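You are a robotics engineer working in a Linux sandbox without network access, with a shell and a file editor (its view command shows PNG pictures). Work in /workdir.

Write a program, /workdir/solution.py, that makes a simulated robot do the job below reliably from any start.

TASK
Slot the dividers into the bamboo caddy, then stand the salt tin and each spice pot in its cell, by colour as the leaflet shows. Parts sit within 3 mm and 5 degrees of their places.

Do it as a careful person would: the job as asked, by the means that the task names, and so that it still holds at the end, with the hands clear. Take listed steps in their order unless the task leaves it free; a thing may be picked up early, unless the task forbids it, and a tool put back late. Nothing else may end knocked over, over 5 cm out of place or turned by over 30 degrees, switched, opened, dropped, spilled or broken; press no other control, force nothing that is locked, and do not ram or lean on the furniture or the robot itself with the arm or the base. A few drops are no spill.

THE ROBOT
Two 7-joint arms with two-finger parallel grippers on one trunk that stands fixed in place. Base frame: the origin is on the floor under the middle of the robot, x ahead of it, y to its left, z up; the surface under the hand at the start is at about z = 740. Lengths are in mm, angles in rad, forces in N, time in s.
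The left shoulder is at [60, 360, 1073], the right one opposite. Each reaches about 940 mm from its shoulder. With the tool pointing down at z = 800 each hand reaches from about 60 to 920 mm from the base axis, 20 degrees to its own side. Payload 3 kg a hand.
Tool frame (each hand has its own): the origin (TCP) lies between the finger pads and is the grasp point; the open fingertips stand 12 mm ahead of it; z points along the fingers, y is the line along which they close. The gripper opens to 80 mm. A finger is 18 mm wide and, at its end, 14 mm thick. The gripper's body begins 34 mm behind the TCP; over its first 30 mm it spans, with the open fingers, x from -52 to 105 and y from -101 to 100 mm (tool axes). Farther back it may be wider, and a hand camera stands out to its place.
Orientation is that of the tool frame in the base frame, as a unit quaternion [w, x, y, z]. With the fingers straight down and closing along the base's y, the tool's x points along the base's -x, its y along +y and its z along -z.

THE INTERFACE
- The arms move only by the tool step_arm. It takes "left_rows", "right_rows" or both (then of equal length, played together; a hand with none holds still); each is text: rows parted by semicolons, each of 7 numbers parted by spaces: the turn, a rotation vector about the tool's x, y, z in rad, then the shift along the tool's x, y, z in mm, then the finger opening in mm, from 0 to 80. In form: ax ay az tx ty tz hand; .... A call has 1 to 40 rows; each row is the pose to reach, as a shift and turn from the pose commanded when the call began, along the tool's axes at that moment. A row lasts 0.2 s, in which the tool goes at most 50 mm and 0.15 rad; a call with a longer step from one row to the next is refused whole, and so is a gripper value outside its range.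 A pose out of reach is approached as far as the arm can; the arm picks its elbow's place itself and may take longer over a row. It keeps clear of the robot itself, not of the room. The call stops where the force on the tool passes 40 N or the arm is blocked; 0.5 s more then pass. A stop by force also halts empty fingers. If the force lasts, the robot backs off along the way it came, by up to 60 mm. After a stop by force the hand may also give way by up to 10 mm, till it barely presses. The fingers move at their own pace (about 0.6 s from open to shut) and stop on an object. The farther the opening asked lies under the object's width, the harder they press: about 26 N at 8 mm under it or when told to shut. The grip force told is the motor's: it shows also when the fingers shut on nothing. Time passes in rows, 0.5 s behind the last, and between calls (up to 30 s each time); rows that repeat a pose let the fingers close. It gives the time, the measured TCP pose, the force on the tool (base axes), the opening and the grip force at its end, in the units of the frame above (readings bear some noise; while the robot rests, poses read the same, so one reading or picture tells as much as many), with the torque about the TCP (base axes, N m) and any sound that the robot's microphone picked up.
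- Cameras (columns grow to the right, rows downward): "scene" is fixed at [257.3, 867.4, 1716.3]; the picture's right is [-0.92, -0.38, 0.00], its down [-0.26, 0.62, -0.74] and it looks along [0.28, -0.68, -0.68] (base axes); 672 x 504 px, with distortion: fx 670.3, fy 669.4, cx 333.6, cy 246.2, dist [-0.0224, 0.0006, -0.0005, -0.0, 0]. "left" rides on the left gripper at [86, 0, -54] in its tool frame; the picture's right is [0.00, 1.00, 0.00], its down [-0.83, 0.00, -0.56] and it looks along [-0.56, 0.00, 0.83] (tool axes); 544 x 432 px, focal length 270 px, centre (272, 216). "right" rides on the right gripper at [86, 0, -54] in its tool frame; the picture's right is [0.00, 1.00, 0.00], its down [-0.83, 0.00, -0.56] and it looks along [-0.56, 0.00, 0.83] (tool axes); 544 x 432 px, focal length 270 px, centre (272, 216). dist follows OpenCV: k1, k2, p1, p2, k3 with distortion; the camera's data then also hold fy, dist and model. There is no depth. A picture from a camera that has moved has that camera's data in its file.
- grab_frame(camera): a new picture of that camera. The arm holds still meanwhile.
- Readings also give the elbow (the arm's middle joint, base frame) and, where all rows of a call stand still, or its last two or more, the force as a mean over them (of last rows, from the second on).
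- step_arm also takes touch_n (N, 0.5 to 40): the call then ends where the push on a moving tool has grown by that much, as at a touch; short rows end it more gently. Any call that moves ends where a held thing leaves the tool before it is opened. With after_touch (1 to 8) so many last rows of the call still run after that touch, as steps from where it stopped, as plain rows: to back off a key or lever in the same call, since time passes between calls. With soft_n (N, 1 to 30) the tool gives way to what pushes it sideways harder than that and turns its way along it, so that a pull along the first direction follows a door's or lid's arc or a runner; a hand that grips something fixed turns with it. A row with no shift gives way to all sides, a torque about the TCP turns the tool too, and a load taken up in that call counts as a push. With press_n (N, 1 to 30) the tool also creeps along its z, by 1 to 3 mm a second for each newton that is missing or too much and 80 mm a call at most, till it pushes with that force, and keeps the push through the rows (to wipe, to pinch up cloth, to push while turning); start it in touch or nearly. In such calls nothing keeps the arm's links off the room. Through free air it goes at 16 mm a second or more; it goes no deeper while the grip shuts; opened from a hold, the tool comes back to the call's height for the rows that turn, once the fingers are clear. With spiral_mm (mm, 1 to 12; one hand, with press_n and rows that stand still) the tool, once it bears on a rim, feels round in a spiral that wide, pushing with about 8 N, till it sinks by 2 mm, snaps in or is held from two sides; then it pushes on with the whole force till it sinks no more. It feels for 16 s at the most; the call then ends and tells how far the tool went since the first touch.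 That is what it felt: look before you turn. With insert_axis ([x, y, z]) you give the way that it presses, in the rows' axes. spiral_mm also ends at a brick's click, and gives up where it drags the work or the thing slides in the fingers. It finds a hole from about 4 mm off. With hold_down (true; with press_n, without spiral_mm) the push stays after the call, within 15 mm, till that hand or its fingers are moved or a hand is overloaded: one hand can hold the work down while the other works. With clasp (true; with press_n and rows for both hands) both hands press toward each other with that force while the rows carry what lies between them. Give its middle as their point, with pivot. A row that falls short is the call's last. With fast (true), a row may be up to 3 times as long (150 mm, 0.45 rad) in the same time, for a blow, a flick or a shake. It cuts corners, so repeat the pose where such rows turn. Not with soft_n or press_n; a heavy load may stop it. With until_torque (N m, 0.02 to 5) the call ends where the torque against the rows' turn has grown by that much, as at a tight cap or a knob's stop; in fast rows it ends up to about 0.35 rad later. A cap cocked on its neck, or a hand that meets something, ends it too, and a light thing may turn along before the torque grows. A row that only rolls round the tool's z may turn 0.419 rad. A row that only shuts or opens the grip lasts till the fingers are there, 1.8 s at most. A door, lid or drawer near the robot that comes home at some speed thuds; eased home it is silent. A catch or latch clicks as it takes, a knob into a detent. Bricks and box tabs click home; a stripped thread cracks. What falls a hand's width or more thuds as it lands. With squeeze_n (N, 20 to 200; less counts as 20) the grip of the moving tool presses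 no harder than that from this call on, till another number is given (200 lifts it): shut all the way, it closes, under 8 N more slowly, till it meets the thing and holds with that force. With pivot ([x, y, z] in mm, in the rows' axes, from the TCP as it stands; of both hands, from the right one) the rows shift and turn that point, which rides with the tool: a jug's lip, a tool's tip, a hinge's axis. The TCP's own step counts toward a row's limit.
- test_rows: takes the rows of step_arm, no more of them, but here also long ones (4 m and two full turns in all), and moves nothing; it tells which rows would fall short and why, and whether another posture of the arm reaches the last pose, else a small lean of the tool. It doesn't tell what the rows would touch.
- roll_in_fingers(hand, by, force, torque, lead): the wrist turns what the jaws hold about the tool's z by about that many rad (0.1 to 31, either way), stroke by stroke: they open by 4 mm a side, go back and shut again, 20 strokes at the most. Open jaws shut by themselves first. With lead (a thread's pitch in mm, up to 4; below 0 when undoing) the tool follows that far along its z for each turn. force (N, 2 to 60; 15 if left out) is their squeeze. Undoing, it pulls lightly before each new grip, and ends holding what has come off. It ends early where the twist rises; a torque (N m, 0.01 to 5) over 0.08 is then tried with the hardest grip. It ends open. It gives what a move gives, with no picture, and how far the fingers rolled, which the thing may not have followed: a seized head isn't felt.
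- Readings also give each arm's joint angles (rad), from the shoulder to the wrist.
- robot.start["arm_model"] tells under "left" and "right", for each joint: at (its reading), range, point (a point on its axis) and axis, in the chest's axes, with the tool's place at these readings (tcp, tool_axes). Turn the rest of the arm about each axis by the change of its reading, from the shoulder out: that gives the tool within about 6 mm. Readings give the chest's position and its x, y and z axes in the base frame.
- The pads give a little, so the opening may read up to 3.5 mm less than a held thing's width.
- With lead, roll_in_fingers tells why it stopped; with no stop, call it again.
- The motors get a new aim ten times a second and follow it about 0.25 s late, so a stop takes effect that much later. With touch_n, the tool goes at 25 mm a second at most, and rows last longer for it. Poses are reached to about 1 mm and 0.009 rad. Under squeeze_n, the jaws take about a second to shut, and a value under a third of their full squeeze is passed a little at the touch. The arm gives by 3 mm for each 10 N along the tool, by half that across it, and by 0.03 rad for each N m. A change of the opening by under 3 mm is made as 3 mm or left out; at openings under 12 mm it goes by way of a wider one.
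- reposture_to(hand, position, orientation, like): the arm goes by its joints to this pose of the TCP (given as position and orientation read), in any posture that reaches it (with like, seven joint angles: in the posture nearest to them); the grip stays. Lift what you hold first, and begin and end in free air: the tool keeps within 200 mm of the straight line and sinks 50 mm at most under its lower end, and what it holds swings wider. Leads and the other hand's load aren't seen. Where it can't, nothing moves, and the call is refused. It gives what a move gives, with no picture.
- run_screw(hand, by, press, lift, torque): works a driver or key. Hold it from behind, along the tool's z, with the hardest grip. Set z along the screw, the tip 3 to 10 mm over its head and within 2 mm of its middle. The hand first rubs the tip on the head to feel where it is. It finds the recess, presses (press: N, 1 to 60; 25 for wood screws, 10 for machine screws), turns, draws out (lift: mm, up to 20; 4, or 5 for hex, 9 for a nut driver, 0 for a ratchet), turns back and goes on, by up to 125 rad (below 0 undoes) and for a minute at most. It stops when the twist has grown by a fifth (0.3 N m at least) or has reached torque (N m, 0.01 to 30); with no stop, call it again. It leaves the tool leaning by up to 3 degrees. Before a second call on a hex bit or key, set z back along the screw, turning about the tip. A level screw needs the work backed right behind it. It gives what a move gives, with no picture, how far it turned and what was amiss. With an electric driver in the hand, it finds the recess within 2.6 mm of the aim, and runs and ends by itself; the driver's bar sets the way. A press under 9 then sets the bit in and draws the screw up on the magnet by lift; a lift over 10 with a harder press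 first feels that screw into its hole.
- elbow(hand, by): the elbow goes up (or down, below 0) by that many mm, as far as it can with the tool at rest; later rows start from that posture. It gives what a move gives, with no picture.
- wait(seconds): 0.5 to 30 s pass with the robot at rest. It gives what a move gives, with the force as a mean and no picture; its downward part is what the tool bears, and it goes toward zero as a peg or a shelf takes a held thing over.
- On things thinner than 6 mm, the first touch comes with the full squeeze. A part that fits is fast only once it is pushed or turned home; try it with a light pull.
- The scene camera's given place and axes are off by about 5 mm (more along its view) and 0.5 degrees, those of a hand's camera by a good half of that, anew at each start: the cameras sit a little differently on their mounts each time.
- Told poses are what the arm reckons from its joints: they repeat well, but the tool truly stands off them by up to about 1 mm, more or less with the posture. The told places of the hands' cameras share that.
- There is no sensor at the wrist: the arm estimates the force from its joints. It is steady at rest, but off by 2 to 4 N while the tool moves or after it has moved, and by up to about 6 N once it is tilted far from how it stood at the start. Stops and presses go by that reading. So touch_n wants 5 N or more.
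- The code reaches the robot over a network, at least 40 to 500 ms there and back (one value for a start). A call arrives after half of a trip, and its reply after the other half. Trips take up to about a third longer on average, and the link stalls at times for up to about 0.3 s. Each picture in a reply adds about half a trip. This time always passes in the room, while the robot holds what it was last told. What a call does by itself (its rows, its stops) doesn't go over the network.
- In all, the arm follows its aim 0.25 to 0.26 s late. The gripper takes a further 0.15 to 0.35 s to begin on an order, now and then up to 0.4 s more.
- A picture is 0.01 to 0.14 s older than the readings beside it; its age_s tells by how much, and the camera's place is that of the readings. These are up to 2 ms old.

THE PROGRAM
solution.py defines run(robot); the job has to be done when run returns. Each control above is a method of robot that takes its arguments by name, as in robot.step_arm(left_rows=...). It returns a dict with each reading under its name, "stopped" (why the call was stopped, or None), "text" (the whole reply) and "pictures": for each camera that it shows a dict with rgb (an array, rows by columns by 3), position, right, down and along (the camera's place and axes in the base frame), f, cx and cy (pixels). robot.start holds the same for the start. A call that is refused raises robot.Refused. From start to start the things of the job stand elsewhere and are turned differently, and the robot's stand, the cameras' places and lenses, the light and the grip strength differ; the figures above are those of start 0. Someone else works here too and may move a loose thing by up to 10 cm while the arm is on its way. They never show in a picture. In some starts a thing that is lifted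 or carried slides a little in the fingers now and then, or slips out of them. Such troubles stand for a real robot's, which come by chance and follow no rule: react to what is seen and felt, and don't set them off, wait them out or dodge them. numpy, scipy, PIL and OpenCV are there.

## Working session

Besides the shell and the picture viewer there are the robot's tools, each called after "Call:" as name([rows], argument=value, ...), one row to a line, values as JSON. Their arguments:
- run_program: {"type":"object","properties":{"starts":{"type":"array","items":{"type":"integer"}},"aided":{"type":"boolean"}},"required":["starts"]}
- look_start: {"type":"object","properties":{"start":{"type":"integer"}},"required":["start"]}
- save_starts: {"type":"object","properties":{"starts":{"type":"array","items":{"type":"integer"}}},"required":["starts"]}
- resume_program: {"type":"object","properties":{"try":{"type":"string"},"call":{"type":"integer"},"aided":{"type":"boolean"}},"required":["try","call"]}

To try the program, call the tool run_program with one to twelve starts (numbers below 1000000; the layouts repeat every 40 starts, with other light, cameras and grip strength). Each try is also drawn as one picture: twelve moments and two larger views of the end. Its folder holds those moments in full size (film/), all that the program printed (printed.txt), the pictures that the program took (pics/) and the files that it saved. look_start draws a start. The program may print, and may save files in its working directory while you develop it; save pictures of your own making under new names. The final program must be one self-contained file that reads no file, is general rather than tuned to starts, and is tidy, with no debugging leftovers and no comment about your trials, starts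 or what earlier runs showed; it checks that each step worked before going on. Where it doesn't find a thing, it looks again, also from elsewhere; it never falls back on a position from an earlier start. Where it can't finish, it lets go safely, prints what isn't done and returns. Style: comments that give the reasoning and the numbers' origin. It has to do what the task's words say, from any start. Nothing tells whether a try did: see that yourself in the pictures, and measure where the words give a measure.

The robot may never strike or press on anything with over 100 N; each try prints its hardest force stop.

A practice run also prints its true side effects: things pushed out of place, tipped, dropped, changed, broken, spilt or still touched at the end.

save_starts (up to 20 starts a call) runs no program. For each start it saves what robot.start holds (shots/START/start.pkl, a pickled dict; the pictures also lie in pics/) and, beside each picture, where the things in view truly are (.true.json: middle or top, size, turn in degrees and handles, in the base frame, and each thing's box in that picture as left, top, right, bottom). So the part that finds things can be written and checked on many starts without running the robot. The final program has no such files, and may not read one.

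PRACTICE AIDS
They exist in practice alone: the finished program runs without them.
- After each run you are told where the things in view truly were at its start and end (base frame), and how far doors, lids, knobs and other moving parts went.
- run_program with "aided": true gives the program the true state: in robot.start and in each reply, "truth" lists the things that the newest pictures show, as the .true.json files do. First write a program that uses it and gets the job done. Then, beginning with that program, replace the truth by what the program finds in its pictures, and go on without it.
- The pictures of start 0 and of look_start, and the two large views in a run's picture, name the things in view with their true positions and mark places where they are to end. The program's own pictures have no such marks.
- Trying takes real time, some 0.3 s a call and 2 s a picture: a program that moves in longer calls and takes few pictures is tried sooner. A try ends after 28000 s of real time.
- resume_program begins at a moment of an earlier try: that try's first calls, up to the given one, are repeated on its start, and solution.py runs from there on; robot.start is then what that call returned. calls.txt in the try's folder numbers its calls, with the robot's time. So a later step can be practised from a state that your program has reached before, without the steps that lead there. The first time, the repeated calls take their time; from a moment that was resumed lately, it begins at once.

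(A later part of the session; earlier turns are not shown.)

```bash
cd /workdir && ls -la . parts dev runs && cut -c1-220 runs/006_start0/printed.txt | head -150
```

```text
.:
total 40
drwxr-xr-x  8 agent agent 4096 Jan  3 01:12 .
drwxr-xr-x 22 root  root  4096 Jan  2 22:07 ..
drwxr-xr-x  2 agent agent 4096 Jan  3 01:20 dev
drwxr-xr-x  2 agent agent 4096 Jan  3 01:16 parts
drwxr-xr-x  2 agent agent 4096 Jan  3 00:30 pics
drwxr-xr-x  6 agent agent 4096 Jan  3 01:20 runs
drwxr-xr-x 42 agent agent 4096 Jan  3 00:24 shots
-rw-r--r--  1 agent agent 3408 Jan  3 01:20 solution.py
drwxr-xr-x  3 agent agent 4096 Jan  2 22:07 start0
-rw-r--r--  1 agent agent  698 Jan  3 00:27 tab.py

dev:
total 72
drwxr-xr-x 2 agent agent 4096 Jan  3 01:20 .
drwxr-xr-x 8 agent agent 4096 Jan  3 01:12 ..
-rw-r--r-- 1 agent agent 2240 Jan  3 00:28 base.py
-rw-r--r-- 1 agent agent 2657 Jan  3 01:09 colours.py
-rw-r--r-- 1 agent agent 1578 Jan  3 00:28 e1.py
-rw-r--r-- 1 agent agent 3733 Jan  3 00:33 e2.py
-rw-r--r-- 1 agent agent 1168 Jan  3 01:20 e3.py
-rw-r--r-- 1 agent agent 6602 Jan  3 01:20 leaf.pkl
-rw-r--r-- 1 agent agent  490 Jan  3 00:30 mont.py
-rw-r--r-- 1 agent agent  909 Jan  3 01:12 t1.py
-rw-r--r-- 1 agent agent 2257 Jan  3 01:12 t2.py
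-rw-r--r-- 1 agent agent 1920 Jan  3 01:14 t3.py
-rw-r--r-- 1 agent agent 8311 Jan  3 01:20 t4.log
-rw-r--r-- 1 agent agent 1547 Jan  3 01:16 t4.py
-rw-r--r-- 1 agent agent 1139 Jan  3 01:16 vis.py

parts:
total 48
drwxr-xr-x 2 agent agent  4096 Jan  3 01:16 .
drwxr-xr-x 8 agent agent  4096 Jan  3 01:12 ..
-rw-r--r-- 1 agent agent  5811 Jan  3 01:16 10_geometry.py
-rw-r--r-- 1 agent agent  4786 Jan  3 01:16 20_parts.py
-rw-r--r-- 1 agent agent 13399 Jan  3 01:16 30_vision.py
-rw-r--r-- 1 agent agent  6794 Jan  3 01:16 35_search.py

runs:
total 24
drwxr-xr-x 6 agent agent 4096 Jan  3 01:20 .
drwxr-xr-x 8 agent agent 4096 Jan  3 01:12 ..
drwxr-xr-x 3 agent agent 4096 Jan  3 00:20 002_start1
drwxr-xr-x 4 agent agent 4096 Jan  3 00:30 004_start0
drwxr-xr-x 4 agent agent 4096 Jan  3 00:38 005_start0
drwxr-xr-x 4 agent agent 4096 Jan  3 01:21 006_start0
move right [ 400 -450 1050] err [ 0.  -0.1 -0.2] [0. 0. 0.] t 2.1 None F [-0.3, 2.1, -1.5] w 80.0 [-0.098, -0.602, -0.155, 2.698, -0.101, 1.042, -0.176] []
move left [700  60 900] err [-0.2  0.3 -0.1] [0.    0.002 0.002] t 4.9 None F [-0.3, 1.3, 0.4] w 80.0 [0.3, 0.679, 0.171, 1.536, -0.133, 0.941, 0.513] []
[0. 0. 0.] 1 1 {} err [0.  0.1 0.4] [0.    0.002 0.002] [-0.4, 1.1, 0.4] 5.9
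[0. 0. 0.] 1 5 {} err [0.  0.1 0.3] [0.    0.002 0.002] [-0.4, 1.2, 0.4] 7.7
[0.5 0.  0. ] 1 1 {} err [ 0.7 -0.2  0.1] [0.    0.002 0.002] [0.2, 0.7, -0.4] 8.7
[0.5 0.  0. ] 1 1 {} err [ 0.1 -0.2  0.2] [0.    0.002 0.002] [0.2, 0.7, -0.4] 9.7
[0.5 0.  0. ] 1 1 {} err [-0.4 -0.2  0.1] [0.    0.002 0.002] [0.3, 0.7, -0.5] 10.7
[0.5 0.  0. ] 1 1 {} err [0.2 0.1 0.1] [0.    0.002 0.002] [-1.2, 1.2, 0.4] 11.7
[ 0.  -0.5  0. ] 1 1 {} err [ 0.5 -0.1  0. ] [0.    0.002 0.002] [-0.7, 1.0, -0.2] 12.6
[ 0.  -0.5  0. ] 1 1 {} err [0.5 0.4 0. ] [0.    0.002 0.002] [-0.6, 1.1, -0.2] 13.6
[ 0.  -0.5  0. ] 1 1 {} err [ 0.8 -0.1  0.2] [0.    0.002 0.002] [-0.1, 0.6, 0.1] 14.6
[ 0.  -0.5  0. ] 1 1 {} err [0.  0.  0.3] [0.    0.    0.002] [0.0, 0.0, 0.3] 15.6
[-1.  1.  0.] 1 1 {} err [0.6 0.  0.3] [0.    0.002 0.002] [0.5, -1.2, -0.2] 16.6
[-1.  1.  0.] 1 1 {} err [ 0.2 -0.7  0.2] [0.    0.002 0.002] [0.8, -1.0, 0.3] 17.6
[-1.  1.  0.] 1 1 {} err [ 0.7 -0.1  0. ] [0.    0.002 0.002] [0.3, -1.9, 2.1] 18.6
[  0.   0. -10.] 2 1 {} err [ 0.5 -0.1  0.2] [0.    0.002 0.002] [-0.4, -0.1, 1.6] 19.8
[  0.   0. -10.] 2 1 {} err [ 0.8 -0.2  0.8] [0.    0.002 0.002] [-0.8, -0.5, 1.4] 21.0
[  0.   0. -10.] 2 1 {} err [ 0.6 -0.1  0.4] [0.    0.002 0.002] [-0.5, 0.1, 1.9] 22.2
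[  0.   0. -30.] 6 1 {} err [ 0.2 -0.7  1. ] [0.    0.    0.002] [0.2, 0.5, 1.9] 24.2
[ 0.  0. 60.] 2 1 {} err [ 0.  -0.1  0.9] [0.    0.    0.002] [-0.4, 0.0, -1.2] 25.4
[  0.   0. -30.] 6 1 {'touch_n': 6} err [ 0.1 -0.2 -0.1] [0.    0.002 0.002] [-0.3, 0.4, 0.9] 27.4
[  0.   0. -30.] 6 0 {'touch_n': 6} err [ 0.2 -0.5  1. ] [0.    0.    0.002] [-1.1, -0.9, 2.2] 29.1
[0. 0. 0.] 1 5 {} err [ 0.1 -0.4  0.7] [0.    0.002 0.002] [-0.9, -0.9, 2.1] 30.9
[ 0.  0. 60.] 2 0 {} err [-0.1  0.1  0.4] [0.    0.002 0.002] [-1.2, 0.3, -1.0] 31.9
[0. 0. 0.] 1 5 {} err [ 0.  -0.1  0.5] [0.    0.002 0.002] [-1.7, -0.2, -0.6] 33.7
move left [790  40 900] err [-0.2 -0.5 -0.2] [0.002 0.004 0.002] t 35.1 None F [-1.1, 1.8, 1.4] w 80.0 [0.353, 1.1, 0.136, 0.78, -0.127, 1.271, 0.454] []
[0. 0. 0.] 1 1 {} err [0.3 0.1 0.7] [0.    0.002 0.002] [-1.4, 1.2, 1.1] 36.1
[0. 0. 0.] 1 5 {} err [0.3 0.1 0.6] [0.    0.002 0.002] [-1.4, 1.1, 1.1] 37.9
[0.5 0.  0. ] 1 1 {} err [-0.2  0.2  0.6] [0.    0.002 0.002] [-1.5, 1.2, 1.0] 38.9
[0.5 0.  0. ] 1 1 {} err [0.2 0.7 0.7] [0.    0.002 0.002] [-1.4, 0.5, 0.1] 39.9
[0.5 0.  0. ] 1 1 {} err [0.7 0.  0.3] [0.    0.    0.002] [0.0, 0.1, 1.1] 40.9
[0.5 0.  0. ] 1 1 {} err [0.1 0.1 0.3] [0.    0.002 0.002] [0.0, 0.2, 1.2] 41.9
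[ 0.  -0.5  0. ] 1 1 {} err [ 0.7 -0.2  0.4] [0.    0.002 0.002] [-0.6, 1.5, 0.5] 42.9
[ 0.  -0.5  0. ] 1 1 {} err [0.7 0.4 0.4] [0.    0.    0.002] [-0.7, 1.5, 0.5] 43.9
[ 0.  -0.5  0. ] 1 1 {} err [0.7 0.8 0.4] [0.    0.002 0.002] [-0.7, 1.5, 0.5] 44.9
[ 0.  -0.5  0. ] 1 1 {} err [ 0.2 -0.2  0.7] [0.    0.    0.002] [1.1, -0.3, 0.2] 46.1
[-1.  1.  0.] 1 1 {} err [ 0.8 -0.1  0.8] [0.    0.002 0.002] [0.8, -0.3, -0.1] 47.0
[-1.  1.  0.] 1 1 {} err [0.4 0.1 0.1] [0.    0.002 0.002] [0.2, 0.0, 0.2] 48.0
[-1.  1.  0.] 1 1 {} err [ 0.4  0.  -0.2] [0.    0.    0.002] [0.3, -1.2, 1.3] 49.0
[  0.   0. -10.] 2 1 {} err [ 0.  -0.1  0.3] [0.    0.002 0.002] [-0.2, 0.1, 1.9] 50.2
[  0.   0. -10.] 2 1 {} err [0.1 0.1 0.1] [0.    0.    0.002] [0.7, -0.1, 2.4] 51.4
[  0.   0. -10.] 2 1 {} err [0.2 0.  0.6] [0.    0.002 0.002] [-0.5, -0.2, 2.1] 52.6
[  0.   0. -30.] 6 1 {} err [0.3 0.1 0.5] [0.    0.002 0.002] [0.6, -0.2, 1.8] 54.6
[ 0.  0. 60.] 2 1 {} err [0.6 0.1 0.9] [0.    0.    0.002] [-0.2, -0.3, -0.1] 55.8
[  0.   0. -30.] 6 1 {'touch_n': 6} err [ 0.2  0.  -0.1] [0.    0.002 0.002] [0.2, -0.7, 2.5] 57.8
[  0.   0. -30.] 6 0 {'touch_n': 6} err [1.  0.3 0.4] [0.    0.002 0.002] [0.6, 0.9, 1.7] 59.6
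[0. 0. 0.] 1 5 {} err [1.  0.4 0.4] [0.    0.002 0.002] [0.5, 0.9, 1.7] 61.3
[ 0.  0. 60.] 2 0 {} err [0.9 0.3 0.1] [0.    0.002 0.002] [-0.3, 0.4, 0.1] 62.3
[0. 0. 0.] 1 5 {} err [0.8 0.2 0.2] [0.    0.002 0.002] [-0.5, -0.2, 0.9] 64.1
{'stopped': None, 'text': 'left hand would fall short: row 1, 2, 3, 4 (row 1: the arm is stretched; short by 38.0 mm and 0.0 rad; another posture of the arm reaches the last pose)', 'left hand would fall short': 'row 1, 
```

```bash
cd /workdir && cat parts/10_geometry.py parts/20_parts.py
```

```text
import functools
import itertools

import cv2
import numpy as np
from scipy.ndimage import gaussian_filter1d
from scipy.spatial import ConvexHull
from scipy.spatial.transform import Rotation

TABLE_Z = 740.0      # the work surface, from the robot's description
HANDS = ("left", "right")


# ----------------------------------------------------------------------------
# Poses (4 x 4 matrices) and shapes
# ----------------------------------------------------------------------------

def pose(shift=(0, 0, 0), turn=(0, 0, 0)):
    """A pose from a shift and a rotation vector."""
    matrix = np.eye(4)
    matrix[:3, :3] = cv2.Rodrigues(np.array(turn, float))[0]
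    matrix[:3, 3] = shift
    return matrix


def on_table(x, y, yaw=0.0):
    return pose((x, y, TABLE_Z), (0, 0, yaw))


def inverse(matrix):
    return np.linalg.inv(matrix)


def apply(matrix, points):
    return np.asarray(points, float) @ matrix[:3, :3].T + matrix[:3, 3]


def twist(matrix):
    """Shift and rotation vector of a pose, as six numbers."""
    return np.r_[matrix[:3, 3], Rotation.from_matrix(matrix[:3, :3]).as_rotvec()]


def shifted(matrix, shift):
    """The same pose, moved along the base axes."""
    return pose(shift) @ matrix


def at_height(matrix, z):
    return shifted(matrix, (0, 0, z - matrix[2, 3]))


def yaw_of(matrix):
    return np.arctan2(matrix[1, 0], matrix[0, 0])


def lean_of(matrix):
    """The angle between a pose's z axis and the vertical."""
    return np.arccos(np.clip(matrix[2, 2], -1, 1))


def wrap(angle):
    return (angle + np.pi) % (2 * np.pi) - np.pi


def unit(vectors):
    return vectors / np.maximum(np.linalg.norm(vectors, axis=-1, keepdims=True), 1e-9)


def box(xs, ys, zs):
    return np.array(list(itertools.product(xs, ys, zs)), float)


def lathe(profile, sides=48):
    """The corners of a body of revolution; the profile lists (radius, height)."""
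    angles = np.arange(sides) * 2 * np.pi / sides
    return np.array([(r * np.cos(a), r * np.sin(a), z) for r, z in profile for a in angles])


def rounded_box(length, width, radius, levels):
    """The corners of an upright box with round edges; the levels list (inset, height)."""
    return np.array([(sx * (length / 2 - radius + (radius - inset) * np.cos(a)),
                      sy * (width / 2 - radius + (radius - inset) * np.sin(a)), z)
                     for inset, z in levels for sx in (-1, 1) for sy in (-1, 1)
                     for a in np.linspace(0, np.pi / 2, 5)])


def plank(x0, x1, z0, z1, half, lead_ins=()):
    """An upright board along x. The lead-ins name corners (x, z) that are chamfered."""
    outline = []
    for x, z in itertools.product((x0, x1), (z0, z1)):
        if (x, z) in lead_ins:
            outline += [(x + LEAD_IN * np.sign(x0 + x1 - 2 * x), z), (x, z + LEAD_IN * np.sign(z0 + z1 - 2 * z))]
        else:
            outline.append((x, z))
    return np.array([(x, y, z) for x, z in outline for y in (-half, half)], float)


class Shape:
    """A rigid thing made of convex pieces, with points along its edges to fit pictures to."""

    def __init__(self, pieces, spacing=4.0):
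        hulls = [ConvexHull(piece) for piece in pieces]
        self.pieces, self.corners = pieces, np.vstack(pieces)
        self.planes = [np.unique(hull.equations.round(6), axis=0) for hull in hulls]
        self.centre = (self.corners.min(0) + self.corners.max(0)) / 2
        self.size = np.ptp(self.corners, axis=0)
        self.radius = np.linalg.norm(self.corners - self.centre, axis=1).max()
        rows = []
        for index, hull in enumerate(hulls):
            edges = np.array(list(self._edge_points(hull, spacing)))
            # Where two pieces meet there is a seam or a hollow corner, and no clean edge.
            for other, planes in enumerate(self.planes):
                if other != index:
                    edges = edges[(edges[:, 0] @ planes[:, :3].T + planes[:, 3]).max(1) > 0.05]
            rows.append(edges)
        self.points, self.tangents, self.face_a, self.face_b = np.vstack(rows).transpose(1, 0, 2)
        self.sharp = (self.face_a * self.face_b).sum(1) < 0.3

    @staticmethod
    def _edge_points(hull, spacing):
        for face, neighbours in enumerate(hull.neighbors):
            for corner, other in enumerate(neighbours):
                a, b = hull.equations[face, :3], hull.equations[other, :3]
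                if other > face and a @ b < 0.9999:
                    start, end = hull.points[np.delete(hull.simplices[face], corner)]
                    count = max(1, round(np.linalg.norm(end - start) / spacing))
                    for k in range(count):
                        yield start + (end - start) * (k + 0.5) / count, unit(end - start), a, b

    def hides(self, eye, points, margin):
        """Which points this shape, grown by the margin, hides from the eye (all in its frame)."""
        rays = points - eye
        along = np.clip(rays @ (self.centre - eye) / (rays * rays).sum(1), 0, 1)
        near = np.linalg.norm(eye + along[:, None] * rays - self.centre, axis=1) < self.radius + margin + 1
        hidden = np.zeros(len(points), bool)
        if near.any():
            for planes in self.planes:
                height = planes[:, :3] @ eye + planes[:, 3] - margin
                rate = rays[near] @ planes[:, :3].T
                cross = -height / np.where(np.abs(rate) < 1e-9, 1e-9, rate)
                enter = np.where(rate < -1e-9, cross, 0).max(1)
                hidden[near] |= enter < np.where(rate < -1e-9, 1, np.minimum(cross, 1)).min(1)
        return hidden

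    def gap(self, points):
        """A lower bound of each point's distance from the shape (in its frame); below 0 inside."""
        return np.min([(points @ planes[:, :3].T + planes[:, 3]).max(1) for planes in self.planes], axis=0)


# ----------------------------------------------------------------------------
# The parts. All sizes were measured from close pictures; each part's origin
# lies in the middle of its underside, with x along its length.
# ----------------------------------------------------------------------------

SLOT = 7.0           # width of grooves and notches; the dividers are 6 thick
LEAD_IN = 1.5        # chamfer at the mouths of the slots and at the dividers' lower corners
FLOOR, RIM = 6.0, 46.0     # of the caddy, over its underside
HOLDER_FLOOR = 8.0


def caddy_pieces():
    """Outer walls 6 thick, lined with 4 mm boards that leave the grooves open between them.

    Seen from the front (the side with the plate and three grooves), x runs right and y back.
    """
    pieces = [box((-121, 121), (-61, 61), (0, FLOOR))]
    pieces += [box((-127, 127), (s * 61, s * 67), (0, RIM)) for s in (-1, 1)]
    pieces += [box((s * 121, s * 127), (-61, 61), (0, RIM)) for s in (-1, 1)]
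    for yaw, offset, half, grooves in ((0, 59, 121, (-60, 60)), (0, -59, 121, (-60, 0, 60)),
                                       (np.pi / 2, 119, 57, (0,)), (np.pi / 2, -119, 57, (0,))):
        ends = [-half] + [groove + s * SLOT / 2 for groove in grooves for s in (-1, 1)] + [half]
        for x0, x1 in zip(ends[::2], ends[1::2]):
            liner = plank(x0, x1, FLOOR, RIM, 2, [(x, RIM) for x in (x0, x1) if abs(x) != half])
            pieces.append(apply(pose(turn=(0, 0, yaw)) @ pose((0, offset, 0)), liner))
    return pieces


def divider_pieces(length, lower_notches=(), upper_notches=()):
    """A board 6 thick and 40 high, with notches to half its height at the given x."""
    pieces = []
    for z0, z1, edge, notches in ((0, 20, 0, lower_notches), (20, 40, 40, upper_notches)):
        ends = [-length / 2] + [notch + s * SLOT / 2 for notch in notches for s in (-1, 1)] + [length / 2]
        for x0, x1 in zip(ends[::2], ends[1::2]):
            if x1 > x0:
                pieces.append(plank(x0, x1, z0, z1, 3, [(x, edge) for x in (x0, x1) if edge == 0 or abs(x) < length / 2]))
    return pieces


def finger_pieces(opening):
    """The pads, and the shanks that slant outward from them, in the tool's frame."""
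    pad = box((-9, 9), (0, 14), (-6, 12))
    shank = np.vstack([box((-9, 9), (6, 14), (-6,)), box((-11, 11), (14, 27), (-24, -45))])
    return [(piece + (0, opening / 2, 0)) * (1, s, 1) for s in (-1, 1) for piece in (pad, shank)]


@functools.cache
def fingers_shape(opening):
    return Shape(finger_pieces(opening), 30)


@functools.cache
def hand_shape(opening):
    """All of the gripper: fingers, body, the block on its back, camera with its stay, wrist."""
    return Shape(finger_pieces(opening) + [
        box((-30, 30), (-101, 101), (-34, -115)), box((-52, -30), (-19, 19), (-43, -85)),
        np.vstack([box((72, 110), (-16, 16), (-56, -72)), box((84, 98), (-16, 16), (-42,)), box((30,), (-8, 8), (-98,))]),
        lathe([(60, -115), (60, -270)], 8)], 8)


class Kind:
    """A sort of part: its exact shape, a plain one for keeping clear of it, and its symmetry."""

    def __init__(self, pieces, hull=None, turns=(0, np.pi), spacing=4.0):
        self.shape = Shape(pieces, spacing)
        corners = self.shape.corners
        self.hull = Shape(hull or [box(*zip(corners.min(0), corners.max(0)))], 8)
        self.turns = turns                 # the turns about z that leave it the same; None: any
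        self.height = self.shape.size[2]


CADDY = Kind(caddy_pieces(), hull=caddy_pieces()[:1] + [
    piece for s in (-1, 1) for piece in (box((-127, 127), (s * 57, s * 67), (0, RIM)), box((s * 117, s * 127), (-57, 57), (0, RIM)))])
LONG = Kind(divider_pieces(241, upper_notches=(-60, 0, 60)), spacing=2.5)
CROSS = Kind(divider_pieces(121, lower_notches=(0,)), spacing=2.5)
SHORT = Kind(divider_pieces(63.5, lower_notches=(28.75,)), turns=(0,), spacing=2.0)    # its +x end is a tab
DIVIDERS = (LONG, CROSS, SHORT)
POT_PROFILES = ([(23, 0), (25, 2), (25, 58), (18.5, 68)], [(19, 68), (19, 86)])      # body and cap
POT = Kind([lathe(profile) for profile in POT_PROFILES], [lathe(profile, 16) for profile in POT_PROFILES], turns=None)
TIN = Kind([rounded_box(108, 48, 4, [(2, 0), (0, 2), (0, 72)]),
            rounded_box(109, 49, 5, [(0.5, 72), (0, 73), (0, 80), (2, 82)])]
           + [box((-50, 50), (s * 24, s * 24.2), (2, 29)) for s in (-1, 1)])          # its teal bands

# The leaflet is a sheet of 420 x 300 that leans back by 30 degrees on a foot 193 deep;
# its origin is under the middle of its lower edge.
SHEET = pose((0, 0, 5), (-np.pi / 6, 0, 0))
SHEET_CORNERS = apply(SHEET, box((-210, 210), (0, 1), (0, 300)))
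LEAFLET = Kind([SHEET_CORNERS], [np.vstack([SHEET_CORNERS, box((-210, 210), (0, 193), (0,))])], turns=(0,), spacing=8)
```

```bash
cd /workdir && cat parts/30_vision.py
```

```text
# ----------------------------------------------------------------------------
# Pictures
# ----------------------------------------------------------------------------

def ramp(values, zero, one):
    return np.clip((values - zero) / (one - zero), 0, 1)


# Each colour as soft bounds on hue (degrees), saturation and brightness, all taken after
# dividing by the grey of the table, which removes a camera's colour cast and exposure.
def hue_band(h, low, high, soft=1.5):
    return ramp(h, low - soft, low + soft) * ramp(h, high + soft, high - soft)


COLOURS = {
    "red": lambda h, s, v: hue_band(h, -15, 13) * ramp(s, 0.4, 0.55) * ramp(v, 0.3, 0.45),
    "orange": lambda h, s, v: hue_band(h, 14, 30.5) * ramp(s, 0.58, 0.72) * ramp(v, 0.55, 0.8),
    "yellow": lambda h, s, v: hue_band(h, 40.5, 62) * ramp(s, 0.55, 0.7),
    "green": lambda h, s, v: hue_band(h, 75, 140) * ramp(s, 0.22, 0.35),
    "blue": lambda h, s, v: hue_band(h, 205, 245) * ramp(s, 0.28, 0.42),
    "teal": lambda h, s, v: hue_band(h, 160, 203) * ramp(s, 0.25, 0.4),
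    "black": lambda h, s, v: ramp(v, 0.62, 0.46) * ramp(s * np.minimum(v * 4, 1), 0.42, 0.3),
    "white": lambda h, s, v: ramp(v, 1.05, 1.25) * ramp(s, 0.28, 0.18),
    "pale": lambda h, s, v: ramp(v, 1.12, 1.32) * ramp(s, 0.24, 0.15),
    "wood": lambda h, s, v: hue_band(h, 10, 48) * ramp(s, 0.3, 0.45),
    "bamboo": lambda h, s, v: hue_band(h, 29.5, 42) * ramp(s, 0.33, 0.47),
    "walnut": lambda h, s, v: hue_band(h, 5, 31) * ramp(s, 0.3, 0.44) * ramp(s * v, 0.85, 0.7),
}


class Camera:
    """What is known of a camera beyond what its pictures tell: its true seat and its grey."""

    def __init__(self, told_seat=None):
        self.told_seat = told_seat    # hand cameras: the told pose in the tool's frame
        self.error = np.eye(4)        # the true pose in the frame of the told one
        self.grey = None


class Picture:
    def __init__(self, data, camera, opening=None):
        self.data, self.camera = data, camera
        self.told = told_pose(data)
        self.rgb = np.asarray(data["rgb"], np.float32)
        self.tool = self.told @ inverse(camera.told_seat)
        self.blockers = [(fingers_shape(round(opening)), self.tool)]
        camera.grey = self._table_grey()
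        self.hsv = cv2.cvtColor(cv2.GaussianBlur(self.rgb, (0, 0), 0.7) / camera.grey, cv2.COLOR_RGB2HSV)
        self.hsv[..., 0] = (self.hsv[..., 0] + 40) % 360 - 40     # keeps the reds in one piece
        self._masks = {}

    @property
    def eye(self):
        return self.told @ self.camera.error

    def project(self, points):
        """Pixels of points in the base frame, and whether they fall into the picture."""
        local = apply(inverse(self.eye), points)
        plane = local[..., :2] / np.maximum(local[..., 2:], 1)
        pixels = plane * self.data["f"] + (self.data["cx"] - 0.5, self.data["cy"] - 0.5)
        inside = (local[..., 2] > 10) & (pixels > 3).all(-1) & (pixels < np.array(self.rgb.shape[1::-1]) - 4).all(-1)
        return pixels, inside

    def _table_grey(self):
        """The colour of the table: the most common tint among the nearly grey spots on it."""
        grid = box(np.arange(330, 900, 6), np.arange(-450, 520, 6), [TABLE_Z])
        pixels, inside = self.project(grid)
        for shape, place in self.blockers:
            inside[inside] = ~shape.hides(apply(inverse(place), self.eye[:3, 3]), apply(inverse(place), grid[inside]), 5)
        spots = sample(cv2.blur(self.rgb, (3, 3)), pixels[inside]) + 1 if inside.any() else np.ones((0, 3))
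        tint = spots / spots.mean(1, keepdims=True)
        known = self.camera.grey
        guess = np.array([1.04, 1.0, 0.96]) if known is None else known / known.mean()
        for width in (0.16, 0.07, 0.05)[known is not None:]:
            close = (np.abs(tint - guess).max(1) < width) & (spots.mean(1) > 45)
            if close.sum() < 150:
                return np.float32(guess * 130) if known is None else known
            guess = np.median(tint[close], axis=0)
        return np.float32(guess * np.median(spots[close].mean(1)))

    def mask(self, colour):
        if colour not in self._masks:
            self._masks[colour] = np.float32(COLOURS[colour](*np.moveaxis(self.hsv, 2, 0)))
        return self._masks[colour]

    def uncovered(self, others):
        """A map of the pixels that neither the fingers nor the given (shape, pose) pairs cover."""
        free = np.ones(self.rgb.shape[:2], np.float32)
        for margin, group in ((14, self.blockers), (2, others)):
            for shape, place in group:
                for piece in shape.pieces:
                    corners = apply(place, piece)
                    corners = corners[apply(inverse(self.eye), corners)[:, 2] > 5]
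                    if len(corners):
                        outline = cv2.convexHull(np.int32(np.round(np.clip(self.project(corners)[0], -9000, 9000))))
                        cv2.fillConvexPoly(free, outline, 0)
                        cv2.polylines(free, [outline], True, 0, 2 * margin)
        return free

    def edges(self, shape, place, others):
        """The shape's edge points that should show here: points, pixels, outward normals
        in the picture, and whether each lies on the outline."""
        eye = apply(inverse(place), self.eye[:3, 3])
        rays = unit(eye - shape.points)
        a, b = (rays * shape.face_a).sum(1), (rays * shape.face_b).sum(1)
        outline = (a > 0) != (b > 0)
        keep = np.flatnonzero(outline | (shape.sharp & (a > 0) & (b > 0)))
        keep = keep[self.project(apply(place, shape.points[keep]))[1]]
        keep = keep[~shape.hides(eye, shape.points[keep], -0.15)]
        for other, where in others + self.blockers:
            into = inverse(where) @ place
            keep = keep[~other.hides(apply(into, eye), apply(into, shape.points[keep]), 2.0)]
        points = shape.points[keep]
        pixels = self.project(apply(place, points))[0]
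        along = unit(self.project(apply(place, points + 0.1 * shape.tangents[keep]))[0] - pixels)
        normals = along[:, ::-1] * (1, -1)
        beside = points + unit(shape.face_a + shape.face_b)[keep]
        outward = self.project(apply(place, beside))[0] - pixels
        normals *= np.where((normals * outward).sum(1) < 0, -1, 1)[:, None]
        return points, pixels, normals, outline[keep] & ~shape.hides(eye, eye + 4 * (beside - eye), -0.15)

    def colour_steps(self, pixels, normals, reach, colour):
        """How far along each normal the colour ends, and how clearly (0 to 1)."""
        steps = np.arange(-reach - 4, reach + 4.5)
        profile = sample(self.mask(colour), pixels[:, None] + steps[:, None] * normals[:, None])
        drop = -gaussian_filter1d(profile, 1.5, axis=1, order=1, mode="nearest") * 3.8
        offsets, heights = best_peaks(drop, steps, reach)
        return offsets, ramp(heights, 0.25, 0.7)

    def contrast_steps(self, pixels, normals, reach):
        """The same for any change of colour or brightness, to a fraction of a pixel."""
        steps = np.arange(-reach - 3, reach + 3.25, 0.5)
        line = pixels[:, None] + steps[:, None] * normals[:, None]
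        side = (normals[:, ::-1] * (1, -1))[:, None]
        profile = sum(sample(self.rgb, line + k * side) for k in (-1.2, 0, 1.2)) / 3
        slope = gaussian_filter1d(profile, 1.6, axis=1, order=1, mode="nearest") * 2
        offsets, heights = best_peaks(np.linalg.norm(slope, axis=2), steps, reach)
        return offsets, ramp(heights, 3, 12)      # grey levels a pixel; the grain gives about 2


def told_pose(data):
    matrix = pose(data["position"])
    matrix[:3, :3] = Rotation.from_matrix(np.array([data["right"], data["down"], data["along"]]).T).as_matrix()
    return matrix


def sample(image, pixels):
    """The image's values at pixels of any array shape, interpolated."""
    flat = np.float32(pixels).reshape(-1, 2)
    rows = np.pad(flat, ((0, 1024 - len(flat) % 1024), (0, 0))).reshape(-1, 1024, 2)
    values = cv2.remap(image, rows, None, cv2.INTER_LINEAR, borderMode=cv2.BORDER_REPLICATE)
    return values.reshape(-1, *image.shape[2:])[:len(flat)].reshape(*pixels.shape[:-1], *image.shape[2:])


def best_peaks(curves, steps, reach):
    """Place and height of each curve's best peak within reach; near ones are preferred."""
    left, middle, right = curves[:, :-2], curves[:, 1:-1], curves[:, 2:]
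    at = steps[1:-1]
    merit = middle * ((middle >= left) & (middle > right) & (np.abs(at) <= reach)) * np.exp(-(at / reach) ** 2)
    rows, best = np.arange(len(curves)), merit.argmax(1)
    a, b, c = left[rows, best], middle[rows, best], right[rows, best]
    part = np.clip(0.5 * (a - c) / np.minimum(a - 2 * b + c, -1e-6), -0.5, 0.5)
    return at[best] + part * (steps[1] - steps[0]), b * (merit[rows, best] > 0)


# Spreads (mm, rad) of a pose about its first guess, along and about x, y, z.
STANDING = (30, 30, 0.4, 0.002, 0.002, 0.3)
ARM_SLACK = np.array([0.4, 0.4, 0.4, 0.001, 0.001, 0.001])     # the told pose against the true one
SEAT_SPREAD = np.array([3, 3, 3, 0.006, 0.006, 0.006])        # a hand camera on its mount


class Fit:
    """A fitted pose, the share of the expected edges that were found there, and their number."""

    def __init__(self, place, support, count, spread):
        self.place, self.support, self.count, self.spread = place, support, count, spread


def fit(shape, colour, guess, pictures, others=(), spread=STANDING, frame=None, doubt=6.0, calibrate=False):
    """Fit a shape's pose to the edges in pictures, beginning at a guess that is off by about doubt mm.

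    The first rounds follow the outline of the shape's colour, which cannot be mistaken from
    afar; the last ones follow the exact edges. The spread holds in the given frame (else the
    shape's own). Each picture's pose has some slack, and with calibrate the camera's seat is
    fitted too.
    """
    frame = guess if frame is None else frame
    inside_frame = inverse(frame) @ guess
    camera, seat = pictures[0].camera, pictures[0].camera.error
    slack = ARM_SLACK * (1 if len(pictures) > 1 else 1e-3)
    weights = np.concatenate([spread, SEAT_SPREAD * (1 if calibrate else 1e-4), np.tile(slack, len(pictures))]) ** -2.0
    state = np.zeros((len(pictures) + 2, 6))
    told = [picture.told for picture in pictures]
    rounds = [(doubt * k, True) for k in (1.5, 1, 0.6, 0.4) if doubt * k > 1.2] + [(0, False)] * 4
    for number, (wide, by_colour) in enumerate(rounds):
        moved = frame @ pose(state[0, :3], state[0, 3:])
        place = moved @ inside_frame
        blocks, errors, clarity, scales = [], [], [], []
        for index, picture in enumerate(pictures):
            points, pixels, normals, outline = picture.edges(shape, place, list(others))
            if by_colour and colour:
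                points, pixels, normals = points[outline], pixels[outline], normals[outline]
            if len(points) == 0:
                continue
            local = apply(inverse(picture.eye) @ place, points)
            reach = np.ceil(np.clip(wide * picture.data["f"] / np.median(local[:, 2]), 3, 40))
            if by_colour and colour:
                offsets, clear = picture.colour_steps(pixels, normals, reach, colour)
            else:
                reach = 2 if number >= len(rounds) - 2 else reach
                offsets, clear = picture.contrast_steps(pixels, normals, reach)
            # How the pixel moves along its normal as the point moves in the camera's frame.
            pull = np.c_[normals, -(normals * local[:, :2]).sum(1) / local[:, 2]] * picture.data["f"] / local[:, 2:]
            in_frame = pull @ (inverse(picture.eye) @ moved)[:3, :3]
            block = np.zeros((len(points), len(state), 6))
            block[:, 0] = np.c_[in_frame, np.cross(apply(inside_frame, points), in_frame)]
            block[:, 1] = block[:, index + 2] = -np.c_[pull, np.cross(local, pull)]
            blocks.append(block.reshape(len(points), -1))
            errors.append(offsets)
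            clarity.append(clear)
            scales.append(np.full(len(points), reach / 4))
        if not blocks:
            result = Fit(guess, 0.0, 0, np.array(spread, float))
            break
        jacobian, errors, clarity, scales = (np.concatenate(x) for x in (blocks, errors, clarity, scales))
        step = np.zeros(state.size)
        for _ in range(4):
            # Neighbouring points share their errors, so each counts as if twice as noisy.
            trust = clarity / (1 + ((errors - jacobian @ step) / scales) ** 2) ** 1.5 / (2 * scales) ** 2
            normal = (jacobian.T * trust) @ jacobian + np.diag(weights)
            step = np.linalg.solve(normal, jacobian.T @ (trust * errors) - weights * state.ravel())
        state += step.reshape(state.shape)
        camera.error = seat @ pose(state[1, :3], state[1, 3:])
        for picture, original, shift in zip(pictures, told, state[2:]):
            picture.told = original @ pose(shift[:3], shift[3:])
        found = (np.abs(errors - jacobian @ step) < 1.0) & (clarity > 0.1)
        result = Fit(frame @ pose(state[0, :3], state[0, 3:]) @ inside_frame, found.mean(), int(found.sum()),
                     np.sqrt(np.diag(np.linalg.inv(normal))[:6]))
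    for picture, original in zip(pictures, told):
        picture.told = original
    if not calibrate:
        camera.error = seat
    return result
```

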